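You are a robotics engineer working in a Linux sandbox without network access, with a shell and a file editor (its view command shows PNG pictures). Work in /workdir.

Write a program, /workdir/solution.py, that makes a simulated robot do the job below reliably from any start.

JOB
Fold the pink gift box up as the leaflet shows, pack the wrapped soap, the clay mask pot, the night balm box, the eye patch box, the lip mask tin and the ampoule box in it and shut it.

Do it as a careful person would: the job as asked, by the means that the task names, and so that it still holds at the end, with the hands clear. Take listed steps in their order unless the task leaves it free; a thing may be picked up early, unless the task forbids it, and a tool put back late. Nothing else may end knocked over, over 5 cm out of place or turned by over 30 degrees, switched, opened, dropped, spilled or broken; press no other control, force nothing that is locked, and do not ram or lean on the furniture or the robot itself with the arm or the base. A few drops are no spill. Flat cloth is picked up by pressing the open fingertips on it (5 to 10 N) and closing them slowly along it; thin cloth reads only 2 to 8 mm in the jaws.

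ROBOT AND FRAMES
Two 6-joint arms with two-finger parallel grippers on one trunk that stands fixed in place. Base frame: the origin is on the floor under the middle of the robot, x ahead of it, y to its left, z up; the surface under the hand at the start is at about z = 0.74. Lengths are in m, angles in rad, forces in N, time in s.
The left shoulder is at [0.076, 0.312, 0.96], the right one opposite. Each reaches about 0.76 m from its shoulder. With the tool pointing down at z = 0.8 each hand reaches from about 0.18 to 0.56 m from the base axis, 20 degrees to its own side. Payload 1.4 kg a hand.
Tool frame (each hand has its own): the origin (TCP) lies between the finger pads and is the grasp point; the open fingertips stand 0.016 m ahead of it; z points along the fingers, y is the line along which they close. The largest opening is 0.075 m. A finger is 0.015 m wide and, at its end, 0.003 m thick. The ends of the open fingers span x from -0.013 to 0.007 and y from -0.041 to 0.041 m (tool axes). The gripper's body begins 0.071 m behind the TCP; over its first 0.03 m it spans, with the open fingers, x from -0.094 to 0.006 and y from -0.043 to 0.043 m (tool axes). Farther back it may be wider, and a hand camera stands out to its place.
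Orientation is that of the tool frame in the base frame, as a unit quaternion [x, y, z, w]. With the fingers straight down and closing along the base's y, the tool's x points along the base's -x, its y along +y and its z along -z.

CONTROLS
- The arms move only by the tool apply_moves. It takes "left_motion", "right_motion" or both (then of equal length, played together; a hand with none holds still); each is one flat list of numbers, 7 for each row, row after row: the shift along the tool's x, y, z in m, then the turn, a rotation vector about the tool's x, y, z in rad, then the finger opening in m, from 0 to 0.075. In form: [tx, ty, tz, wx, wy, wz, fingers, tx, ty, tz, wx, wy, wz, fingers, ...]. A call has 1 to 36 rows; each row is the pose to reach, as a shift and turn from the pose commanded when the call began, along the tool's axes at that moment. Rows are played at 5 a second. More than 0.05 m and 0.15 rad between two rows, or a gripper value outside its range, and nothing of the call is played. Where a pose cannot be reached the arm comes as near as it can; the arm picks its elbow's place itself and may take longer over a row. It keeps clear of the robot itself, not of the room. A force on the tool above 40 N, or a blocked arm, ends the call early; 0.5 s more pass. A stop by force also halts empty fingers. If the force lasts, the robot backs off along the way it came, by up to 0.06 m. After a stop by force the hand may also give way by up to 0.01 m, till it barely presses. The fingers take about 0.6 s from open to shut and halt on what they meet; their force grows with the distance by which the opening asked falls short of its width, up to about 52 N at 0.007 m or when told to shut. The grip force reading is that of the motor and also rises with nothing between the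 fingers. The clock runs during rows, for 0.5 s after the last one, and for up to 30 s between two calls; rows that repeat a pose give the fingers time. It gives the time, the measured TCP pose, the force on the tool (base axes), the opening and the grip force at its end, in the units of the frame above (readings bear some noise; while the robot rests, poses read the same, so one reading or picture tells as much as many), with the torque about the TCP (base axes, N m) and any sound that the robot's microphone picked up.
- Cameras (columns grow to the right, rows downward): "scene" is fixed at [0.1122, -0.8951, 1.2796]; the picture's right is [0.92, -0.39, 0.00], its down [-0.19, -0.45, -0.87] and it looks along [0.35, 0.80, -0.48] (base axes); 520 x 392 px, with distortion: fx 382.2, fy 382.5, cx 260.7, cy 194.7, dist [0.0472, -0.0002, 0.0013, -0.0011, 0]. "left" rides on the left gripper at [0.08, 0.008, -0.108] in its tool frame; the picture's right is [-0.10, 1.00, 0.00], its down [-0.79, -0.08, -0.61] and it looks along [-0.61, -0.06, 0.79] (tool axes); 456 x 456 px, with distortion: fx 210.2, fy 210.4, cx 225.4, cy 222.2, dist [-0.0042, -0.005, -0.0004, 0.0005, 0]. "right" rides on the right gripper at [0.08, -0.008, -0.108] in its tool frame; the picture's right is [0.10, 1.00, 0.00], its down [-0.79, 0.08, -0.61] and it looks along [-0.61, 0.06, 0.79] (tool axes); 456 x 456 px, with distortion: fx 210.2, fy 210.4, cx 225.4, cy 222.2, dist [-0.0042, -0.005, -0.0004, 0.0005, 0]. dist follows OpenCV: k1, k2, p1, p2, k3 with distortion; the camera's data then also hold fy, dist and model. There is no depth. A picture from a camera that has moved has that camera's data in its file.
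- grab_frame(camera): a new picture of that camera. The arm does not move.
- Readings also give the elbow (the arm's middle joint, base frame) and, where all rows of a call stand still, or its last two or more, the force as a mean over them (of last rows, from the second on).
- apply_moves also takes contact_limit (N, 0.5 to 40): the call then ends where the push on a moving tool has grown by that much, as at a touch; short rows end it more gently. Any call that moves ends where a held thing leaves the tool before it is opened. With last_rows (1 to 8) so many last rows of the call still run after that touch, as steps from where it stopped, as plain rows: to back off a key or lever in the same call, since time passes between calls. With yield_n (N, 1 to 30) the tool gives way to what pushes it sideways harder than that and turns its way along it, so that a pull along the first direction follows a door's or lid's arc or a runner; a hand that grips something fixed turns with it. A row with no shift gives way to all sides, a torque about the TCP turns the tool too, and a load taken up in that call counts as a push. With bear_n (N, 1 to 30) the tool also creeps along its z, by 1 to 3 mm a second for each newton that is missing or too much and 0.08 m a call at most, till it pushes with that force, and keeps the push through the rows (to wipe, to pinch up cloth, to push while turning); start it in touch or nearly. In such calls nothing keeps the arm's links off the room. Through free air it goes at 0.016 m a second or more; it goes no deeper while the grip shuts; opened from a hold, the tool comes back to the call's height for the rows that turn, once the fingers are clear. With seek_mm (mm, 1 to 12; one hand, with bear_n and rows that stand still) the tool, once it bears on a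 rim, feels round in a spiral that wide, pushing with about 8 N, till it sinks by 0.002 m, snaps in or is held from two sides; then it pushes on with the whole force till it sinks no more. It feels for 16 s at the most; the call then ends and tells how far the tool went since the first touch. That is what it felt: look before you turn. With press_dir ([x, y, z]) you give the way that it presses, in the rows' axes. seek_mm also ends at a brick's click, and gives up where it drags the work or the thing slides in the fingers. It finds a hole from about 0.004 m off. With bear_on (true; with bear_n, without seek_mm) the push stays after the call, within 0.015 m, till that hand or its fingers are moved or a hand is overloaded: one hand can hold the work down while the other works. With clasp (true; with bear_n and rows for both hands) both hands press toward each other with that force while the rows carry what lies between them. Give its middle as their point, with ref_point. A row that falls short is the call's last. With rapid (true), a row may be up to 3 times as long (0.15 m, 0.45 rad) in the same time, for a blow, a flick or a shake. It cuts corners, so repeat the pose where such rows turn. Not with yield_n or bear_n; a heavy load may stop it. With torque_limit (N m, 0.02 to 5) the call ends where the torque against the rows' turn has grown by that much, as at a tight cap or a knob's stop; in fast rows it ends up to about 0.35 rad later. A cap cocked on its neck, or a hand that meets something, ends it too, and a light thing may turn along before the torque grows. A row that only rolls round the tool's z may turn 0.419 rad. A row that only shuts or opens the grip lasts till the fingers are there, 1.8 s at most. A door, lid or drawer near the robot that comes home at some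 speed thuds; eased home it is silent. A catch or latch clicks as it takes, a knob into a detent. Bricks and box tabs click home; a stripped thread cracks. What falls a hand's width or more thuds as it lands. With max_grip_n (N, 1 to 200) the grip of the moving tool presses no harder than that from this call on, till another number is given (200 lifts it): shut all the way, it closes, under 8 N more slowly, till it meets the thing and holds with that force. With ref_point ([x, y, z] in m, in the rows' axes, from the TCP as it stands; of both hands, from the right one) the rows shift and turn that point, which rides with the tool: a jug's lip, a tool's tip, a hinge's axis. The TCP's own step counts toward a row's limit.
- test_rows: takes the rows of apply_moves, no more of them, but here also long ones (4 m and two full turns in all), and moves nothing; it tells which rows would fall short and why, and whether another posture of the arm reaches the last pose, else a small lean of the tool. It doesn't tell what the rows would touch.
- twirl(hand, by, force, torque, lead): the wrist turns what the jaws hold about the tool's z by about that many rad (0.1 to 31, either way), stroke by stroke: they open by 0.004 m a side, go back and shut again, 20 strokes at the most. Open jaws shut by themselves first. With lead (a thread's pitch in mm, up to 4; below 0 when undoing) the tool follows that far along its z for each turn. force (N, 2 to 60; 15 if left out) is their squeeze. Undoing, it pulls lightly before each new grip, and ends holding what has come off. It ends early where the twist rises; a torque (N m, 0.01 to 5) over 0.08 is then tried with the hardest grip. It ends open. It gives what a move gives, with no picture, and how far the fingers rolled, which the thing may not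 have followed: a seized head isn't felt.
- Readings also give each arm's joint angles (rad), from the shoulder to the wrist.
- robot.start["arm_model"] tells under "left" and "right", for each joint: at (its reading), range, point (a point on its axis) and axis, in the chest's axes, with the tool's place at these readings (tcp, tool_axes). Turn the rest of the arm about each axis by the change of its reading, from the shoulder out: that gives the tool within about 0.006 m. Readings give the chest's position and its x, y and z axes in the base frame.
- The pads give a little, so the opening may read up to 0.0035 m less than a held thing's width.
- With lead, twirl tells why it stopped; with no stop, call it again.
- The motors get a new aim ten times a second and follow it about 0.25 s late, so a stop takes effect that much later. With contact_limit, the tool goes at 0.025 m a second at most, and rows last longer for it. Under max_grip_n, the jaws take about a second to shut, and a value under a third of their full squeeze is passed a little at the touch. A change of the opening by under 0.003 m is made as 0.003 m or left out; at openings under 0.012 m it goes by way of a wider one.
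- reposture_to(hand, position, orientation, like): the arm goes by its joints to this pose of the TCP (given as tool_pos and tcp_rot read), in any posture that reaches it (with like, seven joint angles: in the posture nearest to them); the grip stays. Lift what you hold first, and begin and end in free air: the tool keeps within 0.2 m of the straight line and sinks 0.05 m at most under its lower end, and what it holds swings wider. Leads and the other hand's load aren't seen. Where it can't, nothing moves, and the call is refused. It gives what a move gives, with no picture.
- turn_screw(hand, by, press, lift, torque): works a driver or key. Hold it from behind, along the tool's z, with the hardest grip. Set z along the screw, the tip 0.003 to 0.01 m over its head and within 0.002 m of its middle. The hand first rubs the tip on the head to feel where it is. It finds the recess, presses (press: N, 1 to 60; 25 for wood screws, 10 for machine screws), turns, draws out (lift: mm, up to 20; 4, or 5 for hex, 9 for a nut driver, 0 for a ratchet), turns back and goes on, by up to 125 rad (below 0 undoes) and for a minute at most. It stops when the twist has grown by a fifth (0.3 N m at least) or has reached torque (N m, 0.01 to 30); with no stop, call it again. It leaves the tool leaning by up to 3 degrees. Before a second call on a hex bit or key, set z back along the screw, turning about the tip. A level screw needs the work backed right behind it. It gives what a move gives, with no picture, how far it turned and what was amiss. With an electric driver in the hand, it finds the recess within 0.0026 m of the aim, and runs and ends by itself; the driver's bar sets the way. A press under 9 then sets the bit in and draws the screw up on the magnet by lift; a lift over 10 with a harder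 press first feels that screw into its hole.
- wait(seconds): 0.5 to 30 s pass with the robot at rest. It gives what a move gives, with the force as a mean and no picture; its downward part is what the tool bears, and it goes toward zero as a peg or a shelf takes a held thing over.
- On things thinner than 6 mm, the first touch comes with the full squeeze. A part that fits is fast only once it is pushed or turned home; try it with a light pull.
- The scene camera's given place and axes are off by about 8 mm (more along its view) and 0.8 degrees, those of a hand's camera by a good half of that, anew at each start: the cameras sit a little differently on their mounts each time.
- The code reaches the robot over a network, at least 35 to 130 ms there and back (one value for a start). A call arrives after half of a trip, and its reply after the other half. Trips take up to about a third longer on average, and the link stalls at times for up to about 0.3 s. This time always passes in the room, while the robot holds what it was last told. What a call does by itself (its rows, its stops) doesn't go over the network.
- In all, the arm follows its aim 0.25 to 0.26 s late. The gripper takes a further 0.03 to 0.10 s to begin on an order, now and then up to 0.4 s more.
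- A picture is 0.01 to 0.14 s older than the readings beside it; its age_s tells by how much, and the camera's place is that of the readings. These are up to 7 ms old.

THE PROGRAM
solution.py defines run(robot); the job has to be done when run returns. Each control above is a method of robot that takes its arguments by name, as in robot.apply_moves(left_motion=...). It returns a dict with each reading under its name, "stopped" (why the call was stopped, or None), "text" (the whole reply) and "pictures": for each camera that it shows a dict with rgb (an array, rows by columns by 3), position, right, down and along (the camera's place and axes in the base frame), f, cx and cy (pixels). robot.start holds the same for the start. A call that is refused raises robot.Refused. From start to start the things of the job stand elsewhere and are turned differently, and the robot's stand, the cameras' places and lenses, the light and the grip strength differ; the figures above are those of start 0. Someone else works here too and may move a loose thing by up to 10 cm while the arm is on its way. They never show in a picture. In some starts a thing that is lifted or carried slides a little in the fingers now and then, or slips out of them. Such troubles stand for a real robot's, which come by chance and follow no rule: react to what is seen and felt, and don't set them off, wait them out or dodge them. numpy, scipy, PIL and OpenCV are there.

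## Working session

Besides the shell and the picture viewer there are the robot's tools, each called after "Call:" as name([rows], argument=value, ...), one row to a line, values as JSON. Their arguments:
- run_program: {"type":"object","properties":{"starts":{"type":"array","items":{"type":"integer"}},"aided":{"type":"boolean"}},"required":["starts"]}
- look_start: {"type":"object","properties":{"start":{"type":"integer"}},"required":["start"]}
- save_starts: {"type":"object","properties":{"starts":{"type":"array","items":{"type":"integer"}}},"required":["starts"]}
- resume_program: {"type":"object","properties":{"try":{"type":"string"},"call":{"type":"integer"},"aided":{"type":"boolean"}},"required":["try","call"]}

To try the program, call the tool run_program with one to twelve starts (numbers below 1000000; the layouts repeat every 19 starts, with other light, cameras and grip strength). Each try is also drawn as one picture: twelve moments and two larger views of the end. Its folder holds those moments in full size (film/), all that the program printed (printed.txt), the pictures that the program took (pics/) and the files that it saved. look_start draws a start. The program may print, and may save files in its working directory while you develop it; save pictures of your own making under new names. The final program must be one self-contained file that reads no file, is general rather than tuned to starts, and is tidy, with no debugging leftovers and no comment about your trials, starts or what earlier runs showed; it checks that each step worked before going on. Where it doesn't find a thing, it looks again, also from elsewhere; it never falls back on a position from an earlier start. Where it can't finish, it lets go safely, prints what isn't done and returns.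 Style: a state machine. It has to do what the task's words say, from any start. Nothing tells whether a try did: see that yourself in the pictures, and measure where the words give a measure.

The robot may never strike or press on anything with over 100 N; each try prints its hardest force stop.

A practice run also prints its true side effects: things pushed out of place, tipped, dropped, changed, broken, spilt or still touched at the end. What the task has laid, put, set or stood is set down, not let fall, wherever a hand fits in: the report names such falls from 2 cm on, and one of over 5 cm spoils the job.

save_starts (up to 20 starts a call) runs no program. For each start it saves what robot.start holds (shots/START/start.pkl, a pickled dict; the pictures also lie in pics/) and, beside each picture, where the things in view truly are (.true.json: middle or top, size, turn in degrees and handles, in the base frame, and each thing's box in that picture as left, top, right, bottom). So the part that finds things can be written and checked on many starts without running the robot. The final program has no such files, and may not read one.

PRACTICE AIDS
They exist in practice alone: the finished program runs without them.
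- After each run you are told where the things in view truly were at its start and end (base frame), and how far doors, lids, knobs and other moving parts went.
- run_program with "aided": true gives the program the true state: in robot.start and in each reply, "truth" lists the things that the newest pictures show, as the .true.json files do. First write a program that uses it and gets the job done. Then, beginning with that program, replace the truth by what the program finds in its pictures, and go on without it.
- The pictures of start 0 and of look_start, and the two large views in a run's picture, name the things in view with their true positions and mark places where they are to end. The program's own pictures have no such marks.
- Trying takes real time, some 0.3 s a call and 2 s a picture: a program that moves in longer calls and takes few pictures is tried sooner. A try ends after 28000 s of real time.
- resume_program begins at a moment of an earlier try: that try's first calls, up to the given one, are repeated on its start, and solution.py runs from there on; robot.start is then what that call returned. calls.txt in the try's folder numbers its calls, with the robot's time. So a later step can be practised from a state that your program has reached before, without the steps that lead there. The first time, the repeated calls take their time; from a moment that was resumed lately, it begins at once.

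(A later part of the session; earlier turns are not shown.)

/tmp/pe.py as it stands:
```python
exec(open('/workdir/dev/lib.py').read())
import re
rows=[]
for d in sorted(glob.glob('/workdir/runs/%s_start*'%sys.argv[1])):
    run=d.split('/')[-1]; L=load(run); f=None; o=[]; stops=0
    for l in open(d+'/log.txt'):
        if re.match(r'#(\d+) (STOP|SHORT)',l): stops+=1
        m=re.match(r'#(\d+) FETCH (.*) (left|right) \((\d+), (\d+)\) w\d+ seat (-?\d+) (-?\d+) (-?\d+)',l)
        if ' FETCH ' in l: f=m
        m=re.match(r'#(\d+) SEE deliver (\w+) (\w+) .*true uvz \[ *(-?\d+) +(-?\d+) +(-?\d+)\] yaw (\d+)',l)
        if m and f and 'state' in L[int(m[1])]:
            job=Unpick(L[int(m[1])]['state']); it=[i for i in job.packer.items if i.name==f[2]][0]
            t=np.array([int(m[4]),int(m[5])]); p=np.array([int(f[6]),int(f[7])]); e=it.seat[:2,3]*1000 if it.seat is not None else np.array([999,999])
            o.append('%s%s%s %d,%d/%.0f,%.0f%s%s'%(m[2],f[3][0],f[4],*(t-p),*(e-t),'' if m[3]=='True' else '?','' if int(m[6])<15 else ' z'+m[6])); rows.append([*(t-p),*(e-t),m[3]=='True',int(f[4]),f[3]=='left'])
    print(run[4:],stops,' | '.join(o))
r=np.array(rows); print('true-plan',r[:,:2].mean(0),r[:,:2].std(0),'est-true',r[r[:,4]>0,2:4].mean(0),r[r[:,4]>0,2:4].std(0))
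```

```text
truly, at the start (base frame, m): pink gift box middle [0.446, -0.199, 0.741], turned 176.0 degrees; wrapped soap middle [0.505, 0.244, 0.755], turned -86.0 degrees; pink gift box inside top [0.446, -0.2, 0.742], turned 176.0 degrees; clay mask pot middle [0.52, 0.156, 0.755], turned -69.0 degrees; night balm box middle [0.599, 0.169, 0.755], turned -87.0 degrees; eye patch box middle [0.426, 0.231, 0.754], turned -77.0 degrees; lip mask tin middle [0.441, 0.143, 0.753], turned -90.0 degrees; ampoule box middle [0.584, 0.258, 0.753], turned -78.0 degrees; pink gift box right front ear middle [0.332, -0.089, 0.741], turned to -0.0 degrees (shut 90.0, open 0.0); pink gift box right side middle [0.324, -0.19, 0.741], turned to 0.0 degrees (shut 90.0, open 0.0); pink gift box front wall middle [0.454, -0.098, 0.741], turned to -0.0 degrees (shut 90.0, open 0.0); pink gift box wall top middle [0.456, -0.07, 0.741], turned to -0.0 degrees (shut 90.0, open 0.0); pink gift box inner wall middle [0.458, -0.042, 0.741], turned to -0.0 degrees (shut 90.0, open 0.0); pink gift box right back ear middle [0.317, -0.289, 0.741], turned to 0.0 degrees (shut 90.0, open 0.0); pink gift box back wall middle [0.438, -0.299, 0.741], turned to -0.0 degrees (shut 90.0, open 0.0); pink gift box left front ear middle [0.575, -0.107, 0.741], turned to -0.0 degrees (shut 90.0, open 0.0)
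truly, at the end (base frame, m): pink gift box middle [0.338, -0.072, 0.741], turned -177.0 degrees; clay mask pot middle [0.282, -0.043, 0.753], turned -136.0 degrees; night balm box middle [0.39, -0.04, 0.753], turned -86.0 degrees; lip mask tin middle [0.336, -0.04, 0.751], turned 160.0 degrees; pink gift box right back ear middle [0.273, -0.147, 0.767], turned to 90.6 degrees (shut 90.0, open 0.0); pink gift box back wall middle [0.342, -0.147, 0.767], turned to 87.8 degrees (shut 90.0, open 0.0); goods tray middle [0.497, 0.222, 0.747], turned -90.0 degrees; pink gift box lid middle [0.338, -0.077, 0.792], turned to 93.1 degrees (shut 90.0, open 0.0); pink gift box right lid wing middle [0.247, -0.079, 0.772], turned to 94.1 degrees (shut 90.0, open 0.0); pink gift box right side middle [0.242, -0.077, 0.767], turned to 89.5 degrees (shut 90.0, open 0.0); pink gift box left side middle [0.433, -0.067, 0.767], turned to 91.5 degrees (shut 90.0, open 0.0); pink gift box wall top middle [0.335, 0.001, 0.793], turned to 86.0 degrees (shut 90.0, open 0.0); pink gift box lid flap middle [0.335, -0.006, 0.769], turned to 86.8 degrees (shut 90.0, open 0.0); pink gift box front wall middle [0.335, 0.003, 0.767], turned to 89.5 degrees (shut 90.0, open 0.0); pink gift box inner wall middle [0.335, -0.002, 0.768], turned to 93.2 degrees (shut 90.0, open 0.0)
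truly, parts that move: pink gift box right front ear turns from 90 (shut) to 0 (open) degrees: -0 at the start, -67.6 to 144.3 on the way, 89.6 at the end; pink gift box right side turns from 90 (shut) to 0 (open) degrees: 0 at the start, 0 to 164.4 on the way, 89.5 at the end; pink gift box front wall turns from 90 (shut) to 0 (open) degrees: -0 at the start, -1.6 to 91.5 on the way, 89.5 at the end; pink gift box wall top turns from 90 (shut) to 0 (open) degrees: -0 at the start, -2.1 to 87.8 on the way, 86 at the end; pink gift box inner wall turns from 90 (shut) to 0 (open) degrees: -0 at the start, -0 to 156.5 on the way, 93.2 at the end; pink gift box right back ear turns from 90 (shut) to 0 (open) degrees: 0 at the start, -68.4 to 172 on the way, 90.6 at the end; pink gift box back wall turns from 90 (shut) to 0 (open) degrees: -0 at the start, -1.5 to 90.5 on the way, 87.8 at the end; pink gift box left front ear turns from 90 (shut) to 0 (open) degrees: -0 at the start, -25.7 to 143.5 on the way, 89.6 at the end

start 44: the program ran to its end; ended at 1931 s after 1195 calls; force stops 1, the hardest at 44 N; side effects: gift tray was pushed out of place; picture: runs/079_start44/film.png
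truly, at the start (base frame, m): pink gift box middle [0.356, -0.243, 0.741], turned -179.0 degrees; wrapped soap middle [0.463, 0.184, 0.755], turned -93.0 degrees; pink gift box inside top [0.356, -0.244, 0.742], turned -179.0 degrees; clay mask pot middle [0.465, 0.095, 0.755], turned -76.0 degrees; night balm box middle [0.545, 0.097, 0.755], turned -94.0 degrees; eye patch box middle [0.383, 0.182, 0.754], turned -84.0 degrees; lip mask tin middle [0.385, 0.092, 0.753], turned -97.0 degrees; ampoule box middle [0.543, 0.187, 0.753], turned -85.0 degrees; pink gift box right front ear middle [0.233, -0.143, 0.741], turned to -0.0 degrees (shut 90.0, open 0.0); pink gift box inner wall middle [0.355, -0.086, 0.741], turned to -0.0 degrees (shut 90.0, open 0.0); pink gift box wall top middle [0.355, -0.114, 0.741], turned to -0.0 degrees (shut 90.0, open 0.0); pink gift box front wall middle [0.355, -0.142, 0.741], turned to -0.0 degrees (shut 90.0, open 0.0); pink gift box right side middle [0.234, -0.244, 0.741], turned to 0.0 degrees (shut 90.0, open 0.0); goods tray middle [0.464, 0.14, 0.747], turned -88.0 degrees; pink gift box left front ear middle [0.477, -0.14, 0.741], turned to -0.0 degrees (shut 90.0, open 0.0); pink gift box right back ear middle [0.236, -0.344, 0.741], turned to 0.0 degrees (shut 90.0, open 0.0)
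truly, at the end (base frame, m): pink gift box middle [0.192, -0.081, 0.741], turned -56.0 degrees; wrapped soap middle [0.244, -0.115, 0.753], turned 33.0 degrees; pink gift box inside top [0.193, -0.08, 0.742], turned -56.0 degrees; clay mask pot middle [0.188, -0.139, 0.753], turned 135.0 degrees; night balm box middle [0.132, -0.058, 0.753], turned 35.0 degrees; eye patch box middle [0.181, -0.019, 0.752], turned 33.0 degrees; lip mask tin middle [0.164, -0.101, 0.751], turned -107.0 degrees; ampoule box middle [0.208, -0.07, 0.751], turned 34.0 degrees; pink gift box right side middle [0.246, -0.16, 0.767], turned to 89.8 degrees (shut 90.0, open 0.0); pink gift box right front ear middle [0.169, -0.177, 0.767], turned to 89.6 degrees (shut 90.0, open 0.0); pink gift box left lid wing middle [0.275, 0.094, 0.825], turned to 74.6 degrees (shut 90.0, open 0.0); pink gift box wall top middle [0.132, -0.122, 0.793], turned to 87.0 degrees (shut 90.0, open 0.0); pink gift box right back ear middle [0.289, -0.097, 0.767], turned to 91.9 degrees (shut 90.0, open 0.0); pink gift box front wall middle [0.13, -0.123, 0.767], turned to 89.5 degrees (shut 90.0, open 0.0); pink gift box inner wall middle [0.134, -0.12, 0.768], turned to 92.2 degrees (shut 90.0, open 0.0); goods tray middle [0.478, 0.199, 0.747], turned -101.0 degrees
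truly, parts that move: pink gift box right front ear turns from 90 (shut) to 0 (open) degrees: -0 at the start, -45.2 to 142.6 on the way, 89.6 at the end; pink gift box inner wall turns from 90 (shut) to 0 (open) degrees: -0 at the start, -0.3 to 155.5 on the way, 92.2 at the end; pink gift box wall top turns from 90 (shut) to 0 (open) degrees: -0 at the start, -2 to 89.7 on the way, 87 at the end; pink gift box front wall turns from 90 (shut) to 0 (open) degrees: -0 at the start, -1.9 to 90.9 on the way, 89.5 at the end; pink gift box right side turns from 90 (shut) to 0 (open) degrees: 0 at the start, 0 to 158.4 on the way, 89.8 at the end; pink gift box left front ear turns from 90 (shut) to 0 (open) degrees: -0 at the start, -17 to 145.3 on the way, 89.6 at the end; pink gift box right back ear turns from 90 (shut) to 0 (open) degrees: 0 at the start, -45.6 to 172 on the way, 91.9 at the end; pink gift box back wall turns from 90 (shut) to 0 (open) degrees: -0 at the start, -2.4 to 90.9 on the way, 24.6 at the end

start 45: the program ran to its end; ended at 1516 s after 969 calls; force stops 0; side effects: none; picture: runs/079_start45/film.png
truly, at the start (base frame, m): pink gift box middle [0.457, -0.307, 0.741], turned -175.0 degrees; wrapped soap middle [0.512, 0.141, 0.755], turned -94.0 degrees; pink gift box inside top [0.457, -0.308, 0.742], turned -175.0 degrees; clay mask pot middle [0.515, 0.051, 0.755], turned -77.0 degrees; night balm box middle [0.595, 0.053, 0.755], turned -95.0 degrees; eye patch box middle [0.432, 0.139, 0.754], turned -85.0 degrees; lip mask tin middle [0.435, 0.049, 0.753], turned -98.0 degrees; ampoule box middle [0.592, 0.143, 0.753], turned -86.0 degrees; pink gift box right front ear middle [0.328, -0.216,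 0.741], turned to -0.0 degrees (shut 90.0, open 0.0); pink gift box right side middle [0.336, -0.317, 0.741], turned to 0.0 degrees (shut 90.0, open 0.0); pink gift box inner wall middle [0.444, -0.15, 0.741], turned to -0.0 degrees (shut 90.0, open 0.0); pink gift box wall top middle [0.447, -0.178, 0.741], turned to -0.0 degrees (shut 90.0, open 0.0); pink gift box front wall middle [0.449, -0.206, 0.741], turned to -0.0 degrees (shut 90.0, open 0.0); pink gift box right back ear middle [0.344, -0.416, 0.741], turned to 0.0 degrees (shut 90.0, open 0.0); pink gift box left front ear middle [0.57, -0.196, 0.741], turned to -0.0 degrees (shut 90.0, open 0.0); pink gift box back wall middle [0.466, -0.407, 0.741], turned to -0.0 degrees (shut 90.0, open 0.0)
truly, at the end (base frame, m): pink gift box middle [0.366, -0.224, 0.741], turned -179.0 degrees; clay mask pot middle [0.311, -0.189, 0.753], turned -121.0 degrees; night balm box middle [0.42, -0.192, 0.753], turned -179.0 degrees; lip mask tin middle [0.368, -0.189, 0.751], turned -155.0 degrees; pink gift box back wall middle [0.368, -0.299, 0.767], turned to 88.8 degrees (shut 90.0, open 0.0); pink gift box right lid wing middle [0.275, -0.228, 0.77], turned to 94.1 degrees (shut 90.0, open 0.0); pink gift box right side middle [0.27, -0.226, 0.767], turned to 89.5 degrees (shut 90.0, open 0.0); pink gift box lid middle [0.366, -0.228, 0.79], turned to 93.6 degrees (shut 90.0, open 0.0); pink gift box wall top middle [0.364, -0.151, 0.793], turned to 89.1 degrees (shut 90.0, open 0.0); pink gift box lid flap middle [0.364, -0.157, 0.765], turned to 86.4 degrees (shut 90.0, open 0.0); pink gift box inner wall middle [0.364, -0.154, 0.767], turned to 90.1 degrees (shut 90.0, open 0.0); pink gift box front wall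 middle [0.364, -0.149, 0.767], turned to 89.5 degrees (shut 90.0, open 0.0); pink gift box left side middle [0.461, -0.221, 0.767], turned to 91.5 degrees (shut 90.0, open 0.0); goods tray middle [0.516, 0.093, 0.747], turned -88.0 degrees
truly, parts that move: pink gift box right front ear turns from 90 (shut) to 0 (open) degrees: -0 at the start, -56.8 to 148 on the way, 89.6 at the end; pink gift box right side turns from 90 (shut) to 0 (open) degrees: 0 at the start, 0 to 161.4 on the way, 89.5 at the end; pink gift box inner wall turns from 90 (shut) to 0 (open) degrees: -0 at the start, -0.1 to 156.3 on the way, 90.1 at the end; pink gift box wall top turns from 90 (shut) to 0 (open) degrees: -0 at the start, -1.7 to 90.9 on the way, 89.1 at the end; pink gift box front wall turns from 90 (shut) to 0 (open) degrees: -0 at the start, -1.8 to 90.8 on the way, 89.5 at the end; pink gift box right back ear turns from 90 (shut) to 0 (open) degrees: 0 at the start, -57.2 to 172 on the way, 89.5 at the end; pink gift box left front ear turns from 90 (shut) to 0 (open) degrees: -0 at the start, -33.4 to 146.1 on the way, 89.6 at the end; pink gift box back wall turns from 90 (shut) to 0 (open) degrees: -0 at the start, -1.7 to 90.5 on the way, 88.8 at the end

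start 46: the program ran to its end; ended at 1884 s after 1268 calls; force stops 1, the hardest at 40 N; side effects: none; picture: runs/079_start46/film.png
truly, at the start (base frame, m): pink gift box middle [0.49, -0.119, 0.741], turned 157.0 degrees; wrapped soap middle [0.626, 0.322, 0.755], turned -97.0 degrees; pink gift box inside top [0.49, -0.12, 0.742], turned 157.0 degrees; clay mask pot middle [0.623, 0.233, 0.755], turned -80.0 degrees; night balm box middle [0.703, 0.23, 0.755], turned -98.0 degrees; eye patch box middle [0.546, 0.325, 0.754], turned -88.0 degrees; lip mask tin middle [0.543, 0.235, 0.753], turned -101.0 degrees; ampoule box middle [0.706, 0.32, 0.753], turned -89.0 degrees; pink gift box right side middle [0.378, -0.072, 0.741], turned to -0.0 degrees (shut 90.0, open 0.0); pink gift box right back ear middle [0.34, -0.164, 0.741], turned to 0.0 degrees (shut 90.0, open 0.0); pink gift box right front ear middle [0.417, 0.022, 0.741], turned to -0.0 degrees (shut 90.0, open 0.0); pink gift box right lid wing middle [0.309, -0.261, 0.741], turned to 0.0 degrees (shut 90.0, open 0.0); pink gift box back wall middle [0.452, -0.212, 0.741], turned to -0.0 degrees (shut 90.0, open 0.0); pink gift box front wall middle [0.529, -0.026, 0.741], turned to -0.0 degrees (shut 90.0, open 0.0); pink gift box wall top middle [0.54, 0.0, 0.741], turned to 0.0 degrees (shut 90.0, open 0.0); pink gift box inner wall middle [0.551, 0.026, 0.741], turned to 0.0 degrees (shut 90.0, open 0.0)
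truly, at the end (base frame, m): pink gift box middle [0.439, 0.052, 0.741], turned 162.0 degrees; clay mask pot middle [0.397, 0.107, 0.753], turned -12.0 degrees; pink gift box right side middle [0.348, 0.083, 0.767], turned to 89.8 degrees (shut 90.0, open 0.0); pink gift box right lid wing middle [0.351, 0.079, 0.77], turned to 92.7 degrees (shut 90.0, open 0.0); pink gift box wall top middle [0.462, 0.121, 0.793], turned to 86.3 degrees (shut 90.0, open 0.0); pink gift box front wall middle [0.463, 0.123, 0.767], turned to 89.5 degrees (shut 90.0, open 0.0); pink gift box inner wall middle [0.461, 0.119, 0.768], turned to 92.9 degrees (shut 90.0, open 0.0); pink gift box lid flap middle [0.46, 0.115, 0.765], turned to 85.7 degrees (shut 90.0, open 0.0); pink gift box lid middle [0.437, 0.048, 0.79], turned to 94.2 degrees (shut 90.0, open 0.0); goods tray middle [0.625, 0.277, 0.747], turned -92.0 degrees; pink gift box back wall middle [0.415, -0.019, 0.767], turned to 88.2 degrees (shut 90.0, open 0.0)
truly, parts that move: pink gift box right side turns from 90 (shut) to 0 (open) degrees: -0 at the start, -0 to 158.9 on the way, 89.8 at the end; pink gift box right back ear turns from 90 (shut) to 0 (open) degrees: 0 at the start, -46.8 to 172 on the way, 91.4 at the end; pink gift box right front ear turns from 90 (shut) to 0 (open) degrees: -0 at the start, -46.4 to 143.8 on the way, 89.6 at the end; pink gift box right lid wing turns from 90 (shut) to 0 (open) degrees: 0 at the start, 0 to 172 on the way, 92.7 at the end; pink gift box back wall turns from 90 (shut) to 0 (open) degrees: -0 at the start, -2.3 to 90.5 on the way, 88.2 at the end; pink gift box front wall turns from 90 (shut) to 0 (open) degrees: -0 at the start, -3.4 to 91.5 on the way, 89.5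 at the end; pink gift box wall top turns from 90 (shut) to 0 (open) degrees: 0 at the start, -0.2 to 88.1 on the way, 86.3 at the end; pink gift box inner wall turns from 90 (shut) to 0 (open) degrees: 0 at the start, -0.6 to 156.5 on the way, 92.9 at the end

start 47: the program ran to its end; ended at 1567 s after 948 calls; force stops 0; side effects: none; picture: runs/079_start47/film.png
truly, at the start (base frame, m): pink gift box middle [0.409, -0.27, 0.741], turned 173.0 degrees; wrapped soap middle [0.524, 0.125, 0.755], turned -103.0 degrees; pink gift box inside top [0.409, -0.272, 0.742], turned 173.0 degrees; clay mask pot middle [0.512, 0.036, 0.755], turned -86.0 degrees; night balm box middle [0.591, 0.025, 0.755], turned -104.0 degrees; eye patch box middle [0.445, 0.136, 0.754], turned -94.0 degrees; lip mask tin middle [0.433, 0.047, 0.753], turned -107.0 degrees; ampoule box middle [0.604, 0.114, 0.753], turned -95.0 degrees; pink gift box right front ear middle [0.3, -0.156, 0.741], turned to -0.0 degrees (shut 90.0, open 0.0); pink gift box wall top middle [0.424, -0.142, 0.741], turned to -0.0 degrees (shut 90.0, open 0.0); pink gift box front wall middle [0.421, -0.17, 0.741], turned to -0.0 degrees (shut 90.0, open 0.0); pink gift box inner wall middle [0.427, -0.114, 0.741], turned to 0.0 degrees (shut 90.0, open 0.0); pink gift box right side middle [0.288, -0.256, 0.741], turned to 0.0 degrees (shut 90.0, open 0.0); pink gift box right back ear middle [0.277, -0.356, 0.741], turned to 0.0 degrees (shut 90.0, open 0.0); pink gift box left front ear middle [0.542, -0.184, 0.741], turned to -0.0 degrees (shut 90.0, open 0.0); pink gift box back wall middle [0.398, -0.37, 0.741], turned to -0.0 degrees (shut 90.0, open 0.0)
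truly, at the end (base frame, m): pink gift box middle [0.432, -0.112, 0.741], turned -177.0 degrees; pink gift box right back ear middle [0.368, -0.187, 0.766], turned to 89.5 degrees (shut 90.0, open 0.0); pink gift box back wall middle [0.436, -0.187, 0.767], turned to 87.8 degrees (shut 90.0, open 0.0); pink gift box right lid wing middle [0.341, -0.119, 0.77], turned to 94.8 degrees (shut 90.0, open 0.0); pink gift box right side middle [0.336, -0.117, 0.767], turned to 90.5 degrees (shut 90.0, open 0.0); pink gift box lid middle [0.432, -0.117, 0.79], turned to 94.6 degrees (shut 90.0, open 0.0); pink gift box wall top middle [0.428, -0.039, 0.793], turned to 87.1 degrees (shut 90.0, open 0.0); pink gift box lid flap middle [0.429, -0.046, 0.765], turned to 85.2 degrees (shut 90.0, open 0.0); pink gift box inner wall middle [0.428, -0.042, 0.768], turned to 92.1 degrees (shut 90.0, open 0.0); pink gift box front wall middle [0.428, -0.037, 0.767], turned to 89.5 degrees (shut 90.0, open 0.0); pink gift box left side middle [0.528, -0.107, 0.767], turned to 90.4 degrees (shut 90.0, open 0.0); goods tray middle [0.516, 0.079, 0.747], turned -98.0 degrees
truly, parts that move: pink gift box right front ear turns from 90 (shut) to 0 (open) degrees: -0 at the start, -42.4 to 145 on the way, 89.6 at the end; pink gift box wall top turns from 90 (shut) to 0 (open) degrees: -0 at the start, -2 to 89.1 on the way, 87.1 at the end; pink gift box front wall turns from 90 (shut) to 0 (open) degrees: -0 at the start, -1.2 to 92.6 on the way, 89.5 at the end; pink gift box inner wall turns from 90 (shut) to 0 (open) degrees: 0 at the start, -0.1 to 156.5 on the way, 92.1 at the end; pink gift box right side turns from 90 (shut) to 0 (open) degrees: 0 at the start, 0 to 157.6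 on the way, 90.5 at the end; pink gift box right back ear turns from 90 (shut) to 0 (open) degrees: 0 at the start, -42.8 to 172 on the way, 89.5 at the end; pink gift box left front ear turns from 90 (shut) to 0 (open) degrees: -0 at the start, -23.3 to 144.8 on the way, 89.6 at the end; pink gift box back wall turns from 90 (shut) to 0 (open) degrees: -0 at the start, -1.2 to 90.6 on the way, 87.8 at the end

start 48: the program ran to its end; ended at 1440 s after 948 calls; force stops 0; side effects: none; picture: runs/079_start48/film.png
truly, at the start (base frame, m): pink gift box middle [0.428, -0.233, 0.741], turned 166.0 degrees; wrapped soap middle [0.551, 0.161, 0.755], turned -92.0 degrees; pink gift box inside top [0.427, -0.234, 0.742], turned 166.0 degrees; clay mask pot middle [0.556, 0.071, 0.755], turned -75.0 degrees; night balm box middle [0.636, 0.075, 0.755], turned -93.0 degrees; eye patch box middle [0.471, 0.157, 0.754], turned -83.0 degrees; lip mask tin middle [0.476, 0.067, 0.753], turned -96.0 degrees; ampoule box middle [0.631, 0.165, 0.753], turned -84.0 degrees; pink gift box right front ear middle [0.334, -0.105, 0.741], turned to -0.0 degrees (shut 90.0, open 0.0); pink gift box right side middle [0.309, -0.203, 0.741], turned to -0.0 degrees (shut 90.0, open 0.0); pink gift box front wall middle [0.452, -0.135, 0.741], turned to -0.0 degrees (shut 90.0, open 0.0); pink gift box wall top middle [0.459, -0.108, 0.741], turned to -0.0 degrees (shut 90.0, open 0.0); pink gift box inner wall middle [0.466, -0.081, 0.741], turned to -0.0 degrees (shut 90.0, open 0.0); pink gift box right back ear middle [0.285, -0.3, 0.741], turned to 0.0 degrees (shut 90.0, open 0.0); pink gift box back wall middle [0.403, -0.331, 0.741], turned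 to -0.0 degrees (shut 90.0, open 0.0); pink gift box right lid wing middle [0.269, -0.401, 0.741], turned to 0.0 degrees (shut 90.0, open 0.0)
truly, at the end (base frame, m): pink gift box middle [0.394, -0.088, 0.741], turned 165.0 degrees; pink gift box back wall middle [0.375, -0.161, 0.767], turned to 87.9 degrees (shut 90.0, open 0.0); pink gift box lid middle [0.393, -0.093, 0.791], turned to 93.6 degrees (shut 90.0, open 0.0); pink gift box right lid wing middle [0.305, -0.067, 0.771], turned to 93.0 degrees (shut 90.0, open 0.0); pink gift box right side middle [0.302, -0.064, 0.767], turned to 91.3 degrees (shut 90.0, open 0.0); pink gift box left side middle [0.487, -0.113, 0.767], turned to 89.6 degrees (shut 90.0, open 0.0); pink gift box wall top middle [0.413, -0.018, 0.793], turned to 94.3 degrees (shut 90.0, open 0.0); pink gift box lid flap middle [0.411, -0.024, 0.767], turned to 86.3 degrees (shut 90.0, open 0.0); pink gift box inner wall middle [0.412, -0.021, 0.767], turned to 84.9 degrees (shut 90.0, open 0.0); pink gift box front wall middle [0.413, -0.016, 0.767], turned to 89.5 degrees (shut 90.0, open 0.0); goods tray middle [0.554, 0.116, 0.747], turned -87.0 degrees
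truly, parts that move: pink gift box right front ear turns from 90 (shut) to 0 (open) degrees: -0 at the start, -39.3 to 142 on the way, 89.6 at the end; pink gift box right side turns from 90 (shut) to 0 (open) degrees: -0 at the start, -0 to 156.9 on the way, 91.3 at the end; pink gift box front wall turns from 90 (shut) to 0 (open) degrees: -0 at the start, -0.9 to 91.3 on the way, 89.5 at the end; pink gift box wall top turns from 90 (shut) to 0 (open) degrees: -0 at the start, -2 to 95.9 on the way, 94.3 at the end; pink gift box inner wall turns from 90 (shut) to 0 (open) degrees: -0 at the start, -0.5 to 156.4 on the way, 84.9 at the end; pink gift box right back ear turns from 90 (shut) to 0 (open) degrees: 0 at the start, -39.7 to 172 on the way, 91.6 at the end; pink gift box back wall turns from 90 (shut) to 0 (open) degrees: -0 at the start, -1.7 to 90.5 on the way, 87.9 at the end; pink gift box right lid wing turns from 90 (shut) to 0 (open) degrees: 0 at the start, 0 to 172 on the way, 93 at the end

start 49: the program ran to its end; ended at 1634 s after 1020 calls; force stops 1, the hardest at 48 N; side effects: gift tray was pushed out of place; picture: runs/079_start49/film.png
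truly, at the start (base frame, m): pink gift box middle [0.401, -0.216, 0.741], turned -167.0 degrees; wrapped soap middle [0.509, 0.158, 0.755], turned -96.0 degrees; pink gift box inside top [0.401, -0.217, 0.742], turned -167.0 degrees; clay mask pot middle [0.508, 0.068, 0.755], turned -79.0 degrees; night balm box middle [0.588, 0.067, 0.755], turned -97.0 degrees; eye patch box middle [0.429, 0.159, 0.754], turned -87.0 degrees; lip mask tin middle [0.428, 0.069, 0.753], turned -100.0 degrees; ampoule box middle [0.589, 0.157, 0.753], turned -88.0 degrees; pink gift box right front ear middle [0.26, -0.144, 0.741], turned to -0.0 degrees (shut 90.0, open 0.0); pink gift box inner wall middle [0.366, -0.063, 0.741], turned to 0.0 degrees (shut 90.0, open 0.0); pink gift box wall top middle [0.373, -0.09, 0.741], turned to -0.0 degrees (shut 90.0, open 0.0); pink gift box front wall middle [0.379, -0.118, 0.741], turned to -0.0 degrees (shut 90.0, open 0.0); pink gift box right side middle [0.282, -0.243, 0.741], turned to 0.0 degrees (shut 90.0, open 0.0); goods tray middle [0.509, 0.113, 0.747], turned -91.0 degrees; pink gift box left front ear middle [0.497, -0.09, 0.741], turned to -0.0 degrees (shut 90.0, open 0.0); pink gift box right back ear middle [0.304, -0.34, 0.741], turned to 0.0 degrees (shut 90.0, open 0.0)
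truly, at the end (base frame, m): pink gift box middle [0.4, 0.114, 0.741], turned 163.0 degrees; wrapped soap middle [0.34, 0.097, 0.753], turned -105.0 degrees; pink gift box inside top [0.4, 0.113, 0.742], turned 163.0 degrees; clay mask pot middle [0.353, 0.154, 0.753], turned -65.0 degrees; night balm box middle [0.464, 0.12, 0.753], turned -106.0 degrees; eye patch box middle [0.446, 0.067, 0.752], turned -110.0 degrees; lip mask tin middle [0.406, 0.137, 0.751], turned -131.0 degrees; ampoule box middle [0.393, 0.081, 0.751], turned -106.0 degrees; pink gift box wall top middle [0.421, 0.184, 0.793], turned to 87.6 degrees (shut 90.0, open 0.0); pink gift box right side middle [0.308, 0.143, 0.767], turned to 89.1 degrees (shut 90.0, open 0.0); pink gift box lid flap middle [0.335, -0.098, 0.868], turned to 90.5 degrees (shut 90.0, open 0.0); pink gift box front wall middle [0.422, 0.186, 0.767], turned to 89.5 degrees (shut 90.0, open 0.0); pink gift box inner wall middle [0.42, 0.181, 0.768], turned to 91.6 degrees (shut 90.0, open 0.0); pink gift box right back ear middle [0.313, 0.067, 0.767], turned to 92.5 degrees (shut 90.0, open 0.0); pink gift box lid middle [0.348, -0.055, 0.809], turned to 3.8 degrees (shut 90.0, open 0.0); pink gift box left lid wing middle [0.442, -0.075, 0.828], turned to 80.3 degrees (shut 90.0, open 0.0)
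truly, parts that move: pink gift box right front ear turns from 90 (shut) to 0 (open) degrees: -0 at the start, -44.1 to 142.4 on the way, 90.7 at the end; pink gift box inner wall turns from 90 (shut) to 0 (open) degrees: 0 at the start, -0.2 to 156.4 on the way, 91.6 at the end; pink gift box wall top turns from 90 (shut) to 0 (open) degrees: -0 at the start, -1.8 to 89.5 on the way, 87.6 at the end; pink gift box front wall turns from 90 (shut) to 0 (open) degrees: -0 at the start, -1.6 to 91.4 on the way, 89.5 at the end; pink gift box right side turns from 90 (shut) to 0 (open) degrees: 0 at the start, 0 to 158 on the way, 89.1 at the end; pink gift box left front ear turns from 90 (shut) to 0 (open) degrees: -0 at the start, -21 to 146.1 on the way, 89.6 at the end; pink gift box right back ear turns from 90 (shut) to 0 (open) degrees: 0 at the start, -44.6 to 172 on the way, 92.5 at the end; pink gift box back wall turns from 90 (shut) to 0 (open) degrees: -0 at the start, -2.3 to 91 on the way, 31.5 at the end

start 51: the program ran to its end; ended at 1425 s after 886 calls; force stops 0; side effects: none; picture: runs/079_start51/film.png
truly, at the start (base frame, m): pink gift box middle [0.437, -0.239, 0.741], turned 166.0 degrees; wrapped soap middle [0.506, 0.166, 0.755], turned -93.0 degrees; pink gift box inside top [0.436, -0.24, 0.742], turned 166.0 degrees; clay mask pot middle [0.509, 0.076, 0.755], turned -76.0 degrees; night balm box middle [0.589, 0.079, 0.755], turned -94.0 degrees; eye patch box middle [0.426, 0.163, 0.754], turned -84.0 degrees; lip mask tin middle [0.429, 0.073, 0.753], turned -97.0 degrees; ampoule box middle [0.586, 0.169, 0.753], turned -85.0 degrees; pink gift box right front ear middle [0.343, -0.111, 0.741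], turned to -0.0 degrees (shut 90.0, open 0.0); pink gift box right side middle [0.318, -0.209, 0.741], turned to 0.0 degrees (shut 90.0, open 0.0); pink gift box front wall middle [0.461, -0.141, 0.741], turned to -0.0 degrees (shut 90.0, open 0.0); pink gift box wall top middle [0.468, -0.114, 0.741], turned to -0.0 degrees (shut 90.0, open 0.0); pink gift box inner wall middle [0.475, -0.086, 0.741], turned to -0.0 degrees (shut 90.0, open 0.0); pink gift box right back ear middle [0.294, -0.306, 0.741], turned to 0.0 degrees (shut 90.0, open 0.0); goods tray middle [0.508, 0.121, 0.747], turned -88.0 degrees; pink gift box back wall middle [0.412, -0.337, 0.741], turned to -0.0 degrees (shut 90.0, open 0.0)
truly, at the end (base frame, m): pink gift box middle [0.41, -0.08, 0.741], turned 171.0 degrees; clay mask pot middle [0.358, -0.041, 0.753], turned -25.0 degrees; night balm box middle [0.468, -0.059, 0.753], turned -99.0 degrees; pink gift box right back ear middle [0.331, -0.14, 0.767], turned to 89.5 degrees (shut 90.0, open 0.0); pink gift box back wall middle [0.399, -0.154, 0.767], turned to 88.3 degrees (shut 90.0, open 0.0); pink gift box right lid wing middle [0.32, -0.068, 0.77], turned to 94.9 degrees (shut 90.0, open 0.0); pink gift box lid middle [0.41, -0.085, 0.79], turned to 94.2 degrees (shut 90.0, open 0.0); pink gift box right side middle [0.315, -0.065, 0.767], turned to 89.5 degrees (shut 90.0, open 0.0); pink gift box left side middle [0.505, -0.095, 0.767], turned to 90.8 degrees (shut 90.0, open 0.0); goods tray middle [0.51, 0.121, 0.747], turned -88.0 degrees; pink gift box wall top middle [0.422, -0.008, 0.793], turned to 88.0 degrees (shut 90.0, open 0.0); pink gift box lid flap middle [0.421, -0.014, 0.765], turned to 85.8 degrees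 (shut 90.0, open 0.0); pink gift box inner wall middle [0.421, -0.011, 0.768], turned to 91.2 degrees (shut 90.0, open 0.0); pink gift box front wall middle [0.422, -0.006, 0.767], turned to 89.5 degrees (shut 90.0, open 0.0)
truly, parts that move: pink gift box right front ear turns from 90 (shut) to 0 (open) degrees: -0 at the start, -46.5 to 142.3 on the way, 89.6 at the end; pink gift box right side turns from 90 (shut) to 0 (open) degrees: 0 at the start, 0 to 158.9 on the way, 89.5 at the end; pink gift box front wall turns from 90 (shut) to 0 (open) degrees: -0 at the start, -2.3 to 91 on the way, 89.5 at the end; pink gift box wall top turns from 90 (shut) to 0 (open) degrees: -0 at the start, -1.6 to 89.9 on the way, 88 at the end; pink gift box inner wall turns from 90 (shut) to 0 (open) degrees: -0 at the start, -0 to 156.5 on the way, 91.2 at the end; pink gift box right back ear turns from 90 (shut) to 0 (open) degrees: 0 at the start, -46.9 to 172 on the way, 89.5 at the end; pink gift box back wall turns from 90 (shut) to 0 (open) degrees: -0 at the start, -1 to 90.5 on the way, 88.3 at the end; pink gift box left side turns from 90 (shut) to 0 (open) degrees: 0 at the start, 0 to 156.1 on the way, 90.8 at the end

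start 53: the program ran to its end; ended at 2041 s after 1218 calls; force stops 0; side effects: none; picture: runs/079_start53/film.png
truly, at the start (base frame, m): pink gift box middle [0.496, -0.226, 0.741], turned 176.0 degrees; wrapped soap middle [0.625, 0.176, 0.755], turned -103.0 degrees; pink gift box inside top [0.496, -0.227, 0.742], turned 176.0 degrees; clay mask pot middle [0.613, 0.087, 0.755], turned -86.0 degrees; night balm box middle [0.693, 0.076, 0.755], turned -104.0 degrees; eye patch box middle [0.546, 0.187, 0.754], turned -94.0 degrees; lip mask tin middle [0.534, 0.097, 0.753], turned -107.0 degrees; ampoule box middle [0.705, 0.165, 0.753], turned -95.0 degrees; pink gift box right front ear middle [0.382, -0.116, 0.741], turned to -0.0 degrees (shut 90.0, open 0.0); pink gift box right side middle [0.375, -0.217, 0.741], turned to 0.0 degrees (shut 90.0, open 0.0); pink gift box right back ear middle [0.368, -0.317, 0.741], turned to 0.0 degrees (shut 90.0, open 0.0); pink gift box front wall middle [0.504, -0.125, 0.741], turned to -0.0 degrees (shut 90.0, open 0.0); pink gift box wall top middle [0.506, -0.097, 0.741], turned to -0.0 degrees (shut 90.0, open 0.0); pink gift box inner wall middle [0.508, -0.069, 0.741], turned to -0.0 degrees (shut 90.0, open 0.0); pink gift box back wall middle [0.489, -0.326, 0.741], turned to -0.0 degrees (shut 90.0, open 0.0); pink gift box right lid wing middle [0.369, -0.418, 0.741], turned to 0.0 degrees (shut 90.0, open 0.0)
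truly, at the end (base frame, m): pink gift box middle [0.44, -0.033, 0.741], turned 157.0 degrees; wrapped soap middle [0.376, -0.036, 0.753], turned 67.0 degrees; pink gift box inside top [0.44, -0.034, 0.742], turned 157.0 degrees; clay mask pot middle [0.4, 0.017, 0.753], turned -35.0 degrees; night balm box middle [0.693, 0.076, 0.755], turned -104.0 degrees; eye patch box middle [0.481, -0.085, 0.752], turned -112.0 degrees; lip mask tin middle [0.45, -0.006, 0.751], turned -130.0 degrees; ampoule box middle [0.428, -0.06, 0.751], turned -112.0 degrees; pink gift box lid flap middle [0.341, -0.272, 0.843], turned to 41.6 degrees (shut 90.0, open 0.0); pink gift box right lid wing middle [0.287, -0.165, 0.813], turned to 93.8 degrees (shut 90.0, open 0.0); pink gift box lid middle [0.369, -0.204, 0.793], turned to -1.1 degrees (shut 90.0, open 0.0); pink gift box left lid wing middle [0.456, -0.235, 0.813], turned to 91.1 degrees (shut 90.0, open 0.0); pink gift box back wall middle [0.403, -0.123, 0.752], turned to 25.8 degrees (shut 90.0, open 0.0); pink gift box right back ear middle [0.35, -0.072, 0.767], turned to 91.9 degrees (shut 90.0, open 0.0); pink gift box left back ear middle [0.476, -0.124, 0.767], turned to 92.8 degrees (shut 90.0, open 0.0); pink gift box right front ear middle [0.407, 0.06, 0.767], turned to 89.6 degrees (shut 90.0, open 0.0)
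truly, parts that move: pink gift box right front ear turns from 90 (shut) to 0 (open) degrees: -0 at the start, -50.9 to 143 on the way, 89.6 at the end; pink gift box right side turns from 90 (shut) to 0 (open) degrees: 0 at the start, 0 to 160 on the way, 89.9 at the end; pink gift box right back ear turns from 90 (shut) to 0 (open) degrees: 0 at the start, -51.4 to 172 on the way, 91.9 at the end; pink gift box front wall turns from 90 (shut) to 0 (open) degrees: -0 at the start, -1.9 to 91 on the way, 89.5 at the end; pink gift box wall top turns from 90 (shut) to 0 (open) degrees: -0 at the start, -1.8 to 89.4 on the way, 87.6 at the end; pink gift box inner wall turns from 90 (shut) to 0 (open) degrees: -0 at the start, -0 to 156.5 on the way, 91.6 at the end; pink gift box back wall turns from 90 (shut) to 0 (open) degrees: -0 at the start, -2.5 to 82.9 on the way, 25.8 at the end; pink gift box right lid wing turns from 90 (shut) to 0 (open) degrees: 0 at the start, 0 to 172 on the way, 93.8 at the end
```

```bash
cd /workdir; python3 /tmp/pe.py 079 | cut -c1-200; grep -E "PRINT|STOP|CRASH|END|NOROOM" runs/079_*/log.txt | cut -c10-170 | sed 's/\/log.txt//' ; python3 dev/shut.py 079 | cut -c1-200
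```

```text
start38 0 lipl20 1,2/-1,-2? | eyel20 2,9/-1,-5 | clal0 1,1/-2,-0 | wral10 2,4/-1,-5 | nigl10 -1,0/2,-1 | ampl20 -2,0/-1,0
start39 2 lipl0 2,2/-1,-4 | eyel20 0,7/4,-5 | clal0 -1,1/-0,-2 | wral0 0,7/-2,-3 | nigl30 -3,14/3,-14? | ampl30 -2,2/3,-2
start40 2 lipl20 3,6/-3,-6? | eyel20 0,7/8,-9 | clal0 3,1/-3,-4 | wral20 4,7/-1,-13 | nigl20 -4,2/1,-2 | ampl20 -3,3/0,-4
start43 0 lipl0 0,3/-0,0 | eyel20 0,8/3,-5 | clal10 1,1/-2,-2 | wral20 2,6/-3,-6 | nigl20 -2,1/0,-1 | ampl20 4,4/-1,-2
start44 1 lipl10 1,3/-1,-4 | eyer0 1,-1/1,1 | clar20 13,-8/-3,1 | wral20 1,6/-5,-6 z23 | nigl20 -1,1/0,-1 | ampl20 1,7/1,-9
start45 0 lipl20 2,6/-2,-6? | eyer20 -2,-10/2,10? | clal20 2,5/-5,-11 | wrar0 3,-2/-1,3 | nigr10 -1,2/1,-1 | ampr0 5,1/-2,-4
start46 5 lipl20 2,6/0,-2 | eyel20 -2,0/0,12 | clal20 2,8/-5,-8 | wral0 1,2/-2,-1 | nigr20 -1,2/0,-0 | ampr20 0,-1/-2,3
start47 0 lipl20 2,7/-2,-7? | eyer0 0,-2/-2,3 | clar20 3,-5/-1,-1 | wrar0 1,0/1,5 | nigr0 -1,2/1,-7 | ampr0 -2,2/-1,-1
start48 0 lipl0 2,-1/0,-1 | eyel20 2,1/2,3 | clal20 10,-6/-4,7 | wral20 3,5/-2,-5 z24 | nigl10 -5,-1/2,0 | ampl10 2,-4/2,6
start49 1 lipl0 -1,3/-1,-2 | eyel20 1,8/3,-5 | clal0 0,4/-2,-2 | wral10 1,6/-1,-8 | nigl10 2,2/-2,-2 | ampl20 0,1/2,-0
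start51 1 lipr20 -1,-6/1,6? | eyer20 -1,-9/4,19 | clal20 2,-1/-1,2 | wral10 0,8/-1,-4 | nigl30 0,0/-2,-1 | ampr20 4,-3/-1,1
start53 2 lipl20 0,1/3,1 | eyer0 4,1/-1,1 | clar0 3,1/1,-1 | wral0 -1,4/-1,2 | ampl0 0,2/-0,0
true-plan [0.901 2.042] [2.691 4.333] est-true [-0.314 -1.469] [2.218 4.914]
start38:#865 PRINT The box is packed and shut.
start39:#430 STOP stopped in row 2 (left hand): the held thing left the tool; the commanded pose is now the measured one
start39:#959 STOP stopped in row 2 (right hand): the force on the tool passed its limit at 48 N (the readings are from after the
start39:#959 PRINT shut the lid: the right hand was stopped: stopped in row 2 (right hand): the force on the tool passed its limit at 48 N (the readings 
start39:#972 PRINT The box is packed and shut.
start40:#212 STOP stopped in row 5 (left hand): the held thing left the tool; the commanded pose is now the measured one
start40:#626 PRINT fold the lid's wings and flap: the right hand was stopped: out of reach
start40:#894 PRINT The box is packed and shut.
start43:#813 PRINT The box is packed and shut.
start44:#731 STOP stopped in row 9 (right hand): the force on the tool passed its limit at 44 N (the readings are from after the
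start44:#731 PRINT fold the lid's wings and flap: the right hand was stopped: stopped in row 9 (right hand): the force on the tool passed its limit at 44
start44:#1054 PRINT shut the lid: the box isn't where it was
start44:#1068 PRINT shut the lid: the box isn't where it was
start44:#1146 PRINT shut the lid: the box isn't seen as expected
start44:#1168 PRINT shut the lid: the box isn't seen as expected
start44:#1187 PRINT shut the lid: the box isn't seen as expected
start44:#1195 PRINT Not done: shut the lid.
start45:#969 PRINT The box is packed and shut.
start46:#109 NOROOM 171s
start46:#109 PRINT raise the sides: there is no room for the next stroke
start46:#504 STOP stopped in row 6 (right hand): the force on the tool passed its limit at 40 N (the readings are from after the
start46:#504 PRINT fold the front wall over: the right hand was stopped: stopped in row 6 (right hand): the force on the tool passed its limit at 40 N (t
start46:#640 STOP stopped in row 3 (left hand): the held thing left the tool; the commanded pose is now the measured one
start46:#657 STOP stopped in row 1 (right hand): the held thing left the tool; the commanded pose is now the measured one
start46:#667 STOP stopped in row 5 (right hand): the held thing left the tool; the commanded pose is now the measured one
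start46:#693 STOP stopped in row 2 (right hand): the held thing left the tool; the commanded pose is now the measured one
start46:#1268 PRINT The box is packed and shut.
start47:#948 PRINT The box is packed and shut.
start48:#948 PRINT The box is packed and shut.
start49:#915 PRINT shut the lid: the box isn't where it was
start49:#967 STOP stopped in row 2 (right hand): the force on the tool passed its limit at 48 N (the readings are from after the
start49:#967 PRINT shut the lid: the right hand was stopped: stopped in row 2 (right hand): the force on the tool passed its limit at 48 N (the readings 
start49:#993 PRINT shut the lid: the box isn't seen as expected
start49:#1017 PRINT shut the lid: the box isn't seen as expected
start49:#1020 END Enough('troubles')
start51:#415 STOP stopped in row 3 (left hand): the held thing left the tool; the commanded pose is now the measured one
start51:#886 PRINT The box is packed and shut.
start53:#475 PRINT fold the front wall over: the right hand was stopped: out of reach
start53:#933 STOP stopped in row 5 (left hand): the held thing left the tool; the commanded pose is now the measured one
start53:#933 PRINT pack the goods: the left hand was stopped: stopped in row 5 (left hand): the held thing left the tool; the commanded pose is now the m
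start53:#1035 PRINT pack the goods: the night balm box can't be brought to the box
start53:#1049 PRINT pack the goods: the night balm box can't be brought to the box
start53:#1060 PRINT pack the goods: the night balm box can't be brought to the box
start53:#1071 PRINT pack the goods: the night balm box can't be brought to the box
start53:#1082 PRINT pack the goods: the night balm box can't be brought to the box
start53:#1093 PRINT pack the goods: the night balm box can't be brought to the box
start53:#1104 PRINT pack the goods: the night balm box can't be brought to the box
start53:#1115 PRINT pack the goods: the night balm box can't be brought to the box
start53:#1126 PRINT pack the goods: the night balm box can't be brought to the box
start53:#1137 PRINT pack the goods: the night balm box can't be brought to the box
start53:#1148 PRINT pack the goods: the night balm box can't be brought to the box
start53:#1159 PRINT pack the goods: the night balm box can't be brought to the box
start53:#1170 PRINT pack the goods: the night balm box can't be brought to the box
start53:#1181 PRINT pack the goods: the night balm box can't be brought to the box
start53:#1192 PRINT pack the goods: the night balm box can't be brought to the box
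start53:#1203 PRINT pack the goods: the night balm box can't be brought to the box
start53:#1218 PRINT Not done: pack the goods, shut the lid.
start38 #820(1,0) G[2.1 l-7/-1 f45/42] G[5. l64/63 f45/45] G[4.6 l63/61 f45/45] 7:90,61,45 7:90,62,103 8:90,66,115 9:90,70,117 10:90,74,117 11:90,79,97
start38 <#865 PRINT The box is packed and shut.>
start39 #916(1,0) G[0.6 l-6/-1 f46/42] G[-0.3 l58/57 f46/46] G[-2.6 l59/56 f46/46] 12:90,56,46 12:87,62,100 12:86,71,111 12:88,74,115 12:89,76,113 12:90,82,96
start39 <the right hand was stopped: stopped in r>
start39 <#972 PRINT The box is packed and shut.>
start40 #852(1,-15) G[3.9 l-3/-1 f51/54] G[3.7 l62/62 f51/54] 2:90,62,54 2:88,65,97 2:88,68,110 2:90,71,114 2:90,75,112 3:90,81,96
start40 <#894 PRINT The box is packed and shut.>
start43 #770(1,0) G[4.8 l f47/44] G[2.8 l59/59 f45/46] 2:90,59,46 2:87,64,99 2:90,64,114 2:90,69,116 3:90,73,115 3:90,78,98
start43 <#813 PRINT The box is packed and shut.>
start44 #990(1,-15) G[-4.3 l f49/54] G[-6.9 l38/36 f50/54] G[-9.2 l41/33 f55/70] G![-52.2 l42/16 f55/56] 101:90,15,56 101:90,15,56 104:90,16,86 107:91,16,100 110:91,19,107 114:91,19,61
start44 #1050(1,0) G[-26.6 l25/16 f91/60] <the box isn't where it was>
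start44 #1063(1,0) G![-35.5 l47/16 f88/60] <the box isn't where it was>
start44 #1077(1,0) G[-14.8 l34/16 f72/60] G[-8.6 l43/36 f71/60] G[-8.7 l40/36 f71/67] G[-35.7 l49/36 f70/114] 84:91,36,106 85:91,36,142 88:91,36,141 90:91,36,140 91:91,37,133 95:91,38,83
start44 <the box isn't seen as expected>
start44 <the box isn't seen as expected>
start44 <the box isn't seen as expected> <shut the lid.>
start45 #923(1,-28) G[2.6 l-2/4 f55/54] G[-3.1 l61/58 f55/53] -35:90,58,53 -35:90,59,110 -35:90,64,113 -35:90,69,120 -34:90,73,116 -34:90,78,98
start45 <#969 PRINT The box is packed and shut.>
start46 #1220(1,0) G[5.8 l-7/-2 f42/40] G[3. l57/56 f42/45] G[4.2 l63/62 f43/45] 7:90,62,45 7:90,62,102 8:90,68,111 8:90,72,118 8:90,75,114 11:90,82,96
start46 <#1268 PRINT The box is packed and shut.>
start47 #899(1,-15) G[0.7 l-3/-1 f51/50] G[0.3 l60/59 f51/50] G[1. l60/59 f51/50] 10:90,59,50 10:86,66,96 10:88,68,108 10:90,70,115 11:90,76,112 11:90,81,97
start47 <#948 PRINT The box is packed and shut.>
start48 #907(1,0) G[0.1 l-10/-1 f50/42] G[-2.5 l62/61 f50/44] -45:90,61,44 -45:87,67,106 -45:88,68,117 -45:89,72,122 -45:90,75,119 -45:90,82,96
start48 <#948 PRINT The box is packed and shut.>
start49 #850(1,-15) G[0.8 l-4/-1 f52/53] G[0.6 l40/36 f51/53] G[-33.8 l42/30 f52/78] G[-31.8 l44/33 f56/75] 58:91,36,92 61:91,34,152 66:91,36,150 67:91,36,148 68:91,36,153 81:78,17,91
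start49 #911(1,0) G![2.7 l31/17 f82/90] <the box isn't where it was>
start49 #933(1,-15) G[-0.3 l19/17 f83/90] G[0.2 l41/36 f82/90] G[-0.7 l42/36 f82/93] G[-4.9 l42/17 f80/137] 103:86,4,91 103:85,4,91 103:84,6,91 103:83,6,91 103:82,6,91 <the right hand was stopped: sto
start49 <the box isn't seen as expected>
start49 <the box isn't seen as expected>
start51 #835(1,0) G[2.3 l f49/41] G[-0.3 l60/57 f49/47] G[-0.5 l59/57 f49/47] G[-1.2 l58/56 f49/47] 23:90,60,47 23:85,68,101 23:86,71,117 23:86,75,121 23:87,79,118 23:89,86,93
start51 <#886 PRINT The box is packed and shut.>
```

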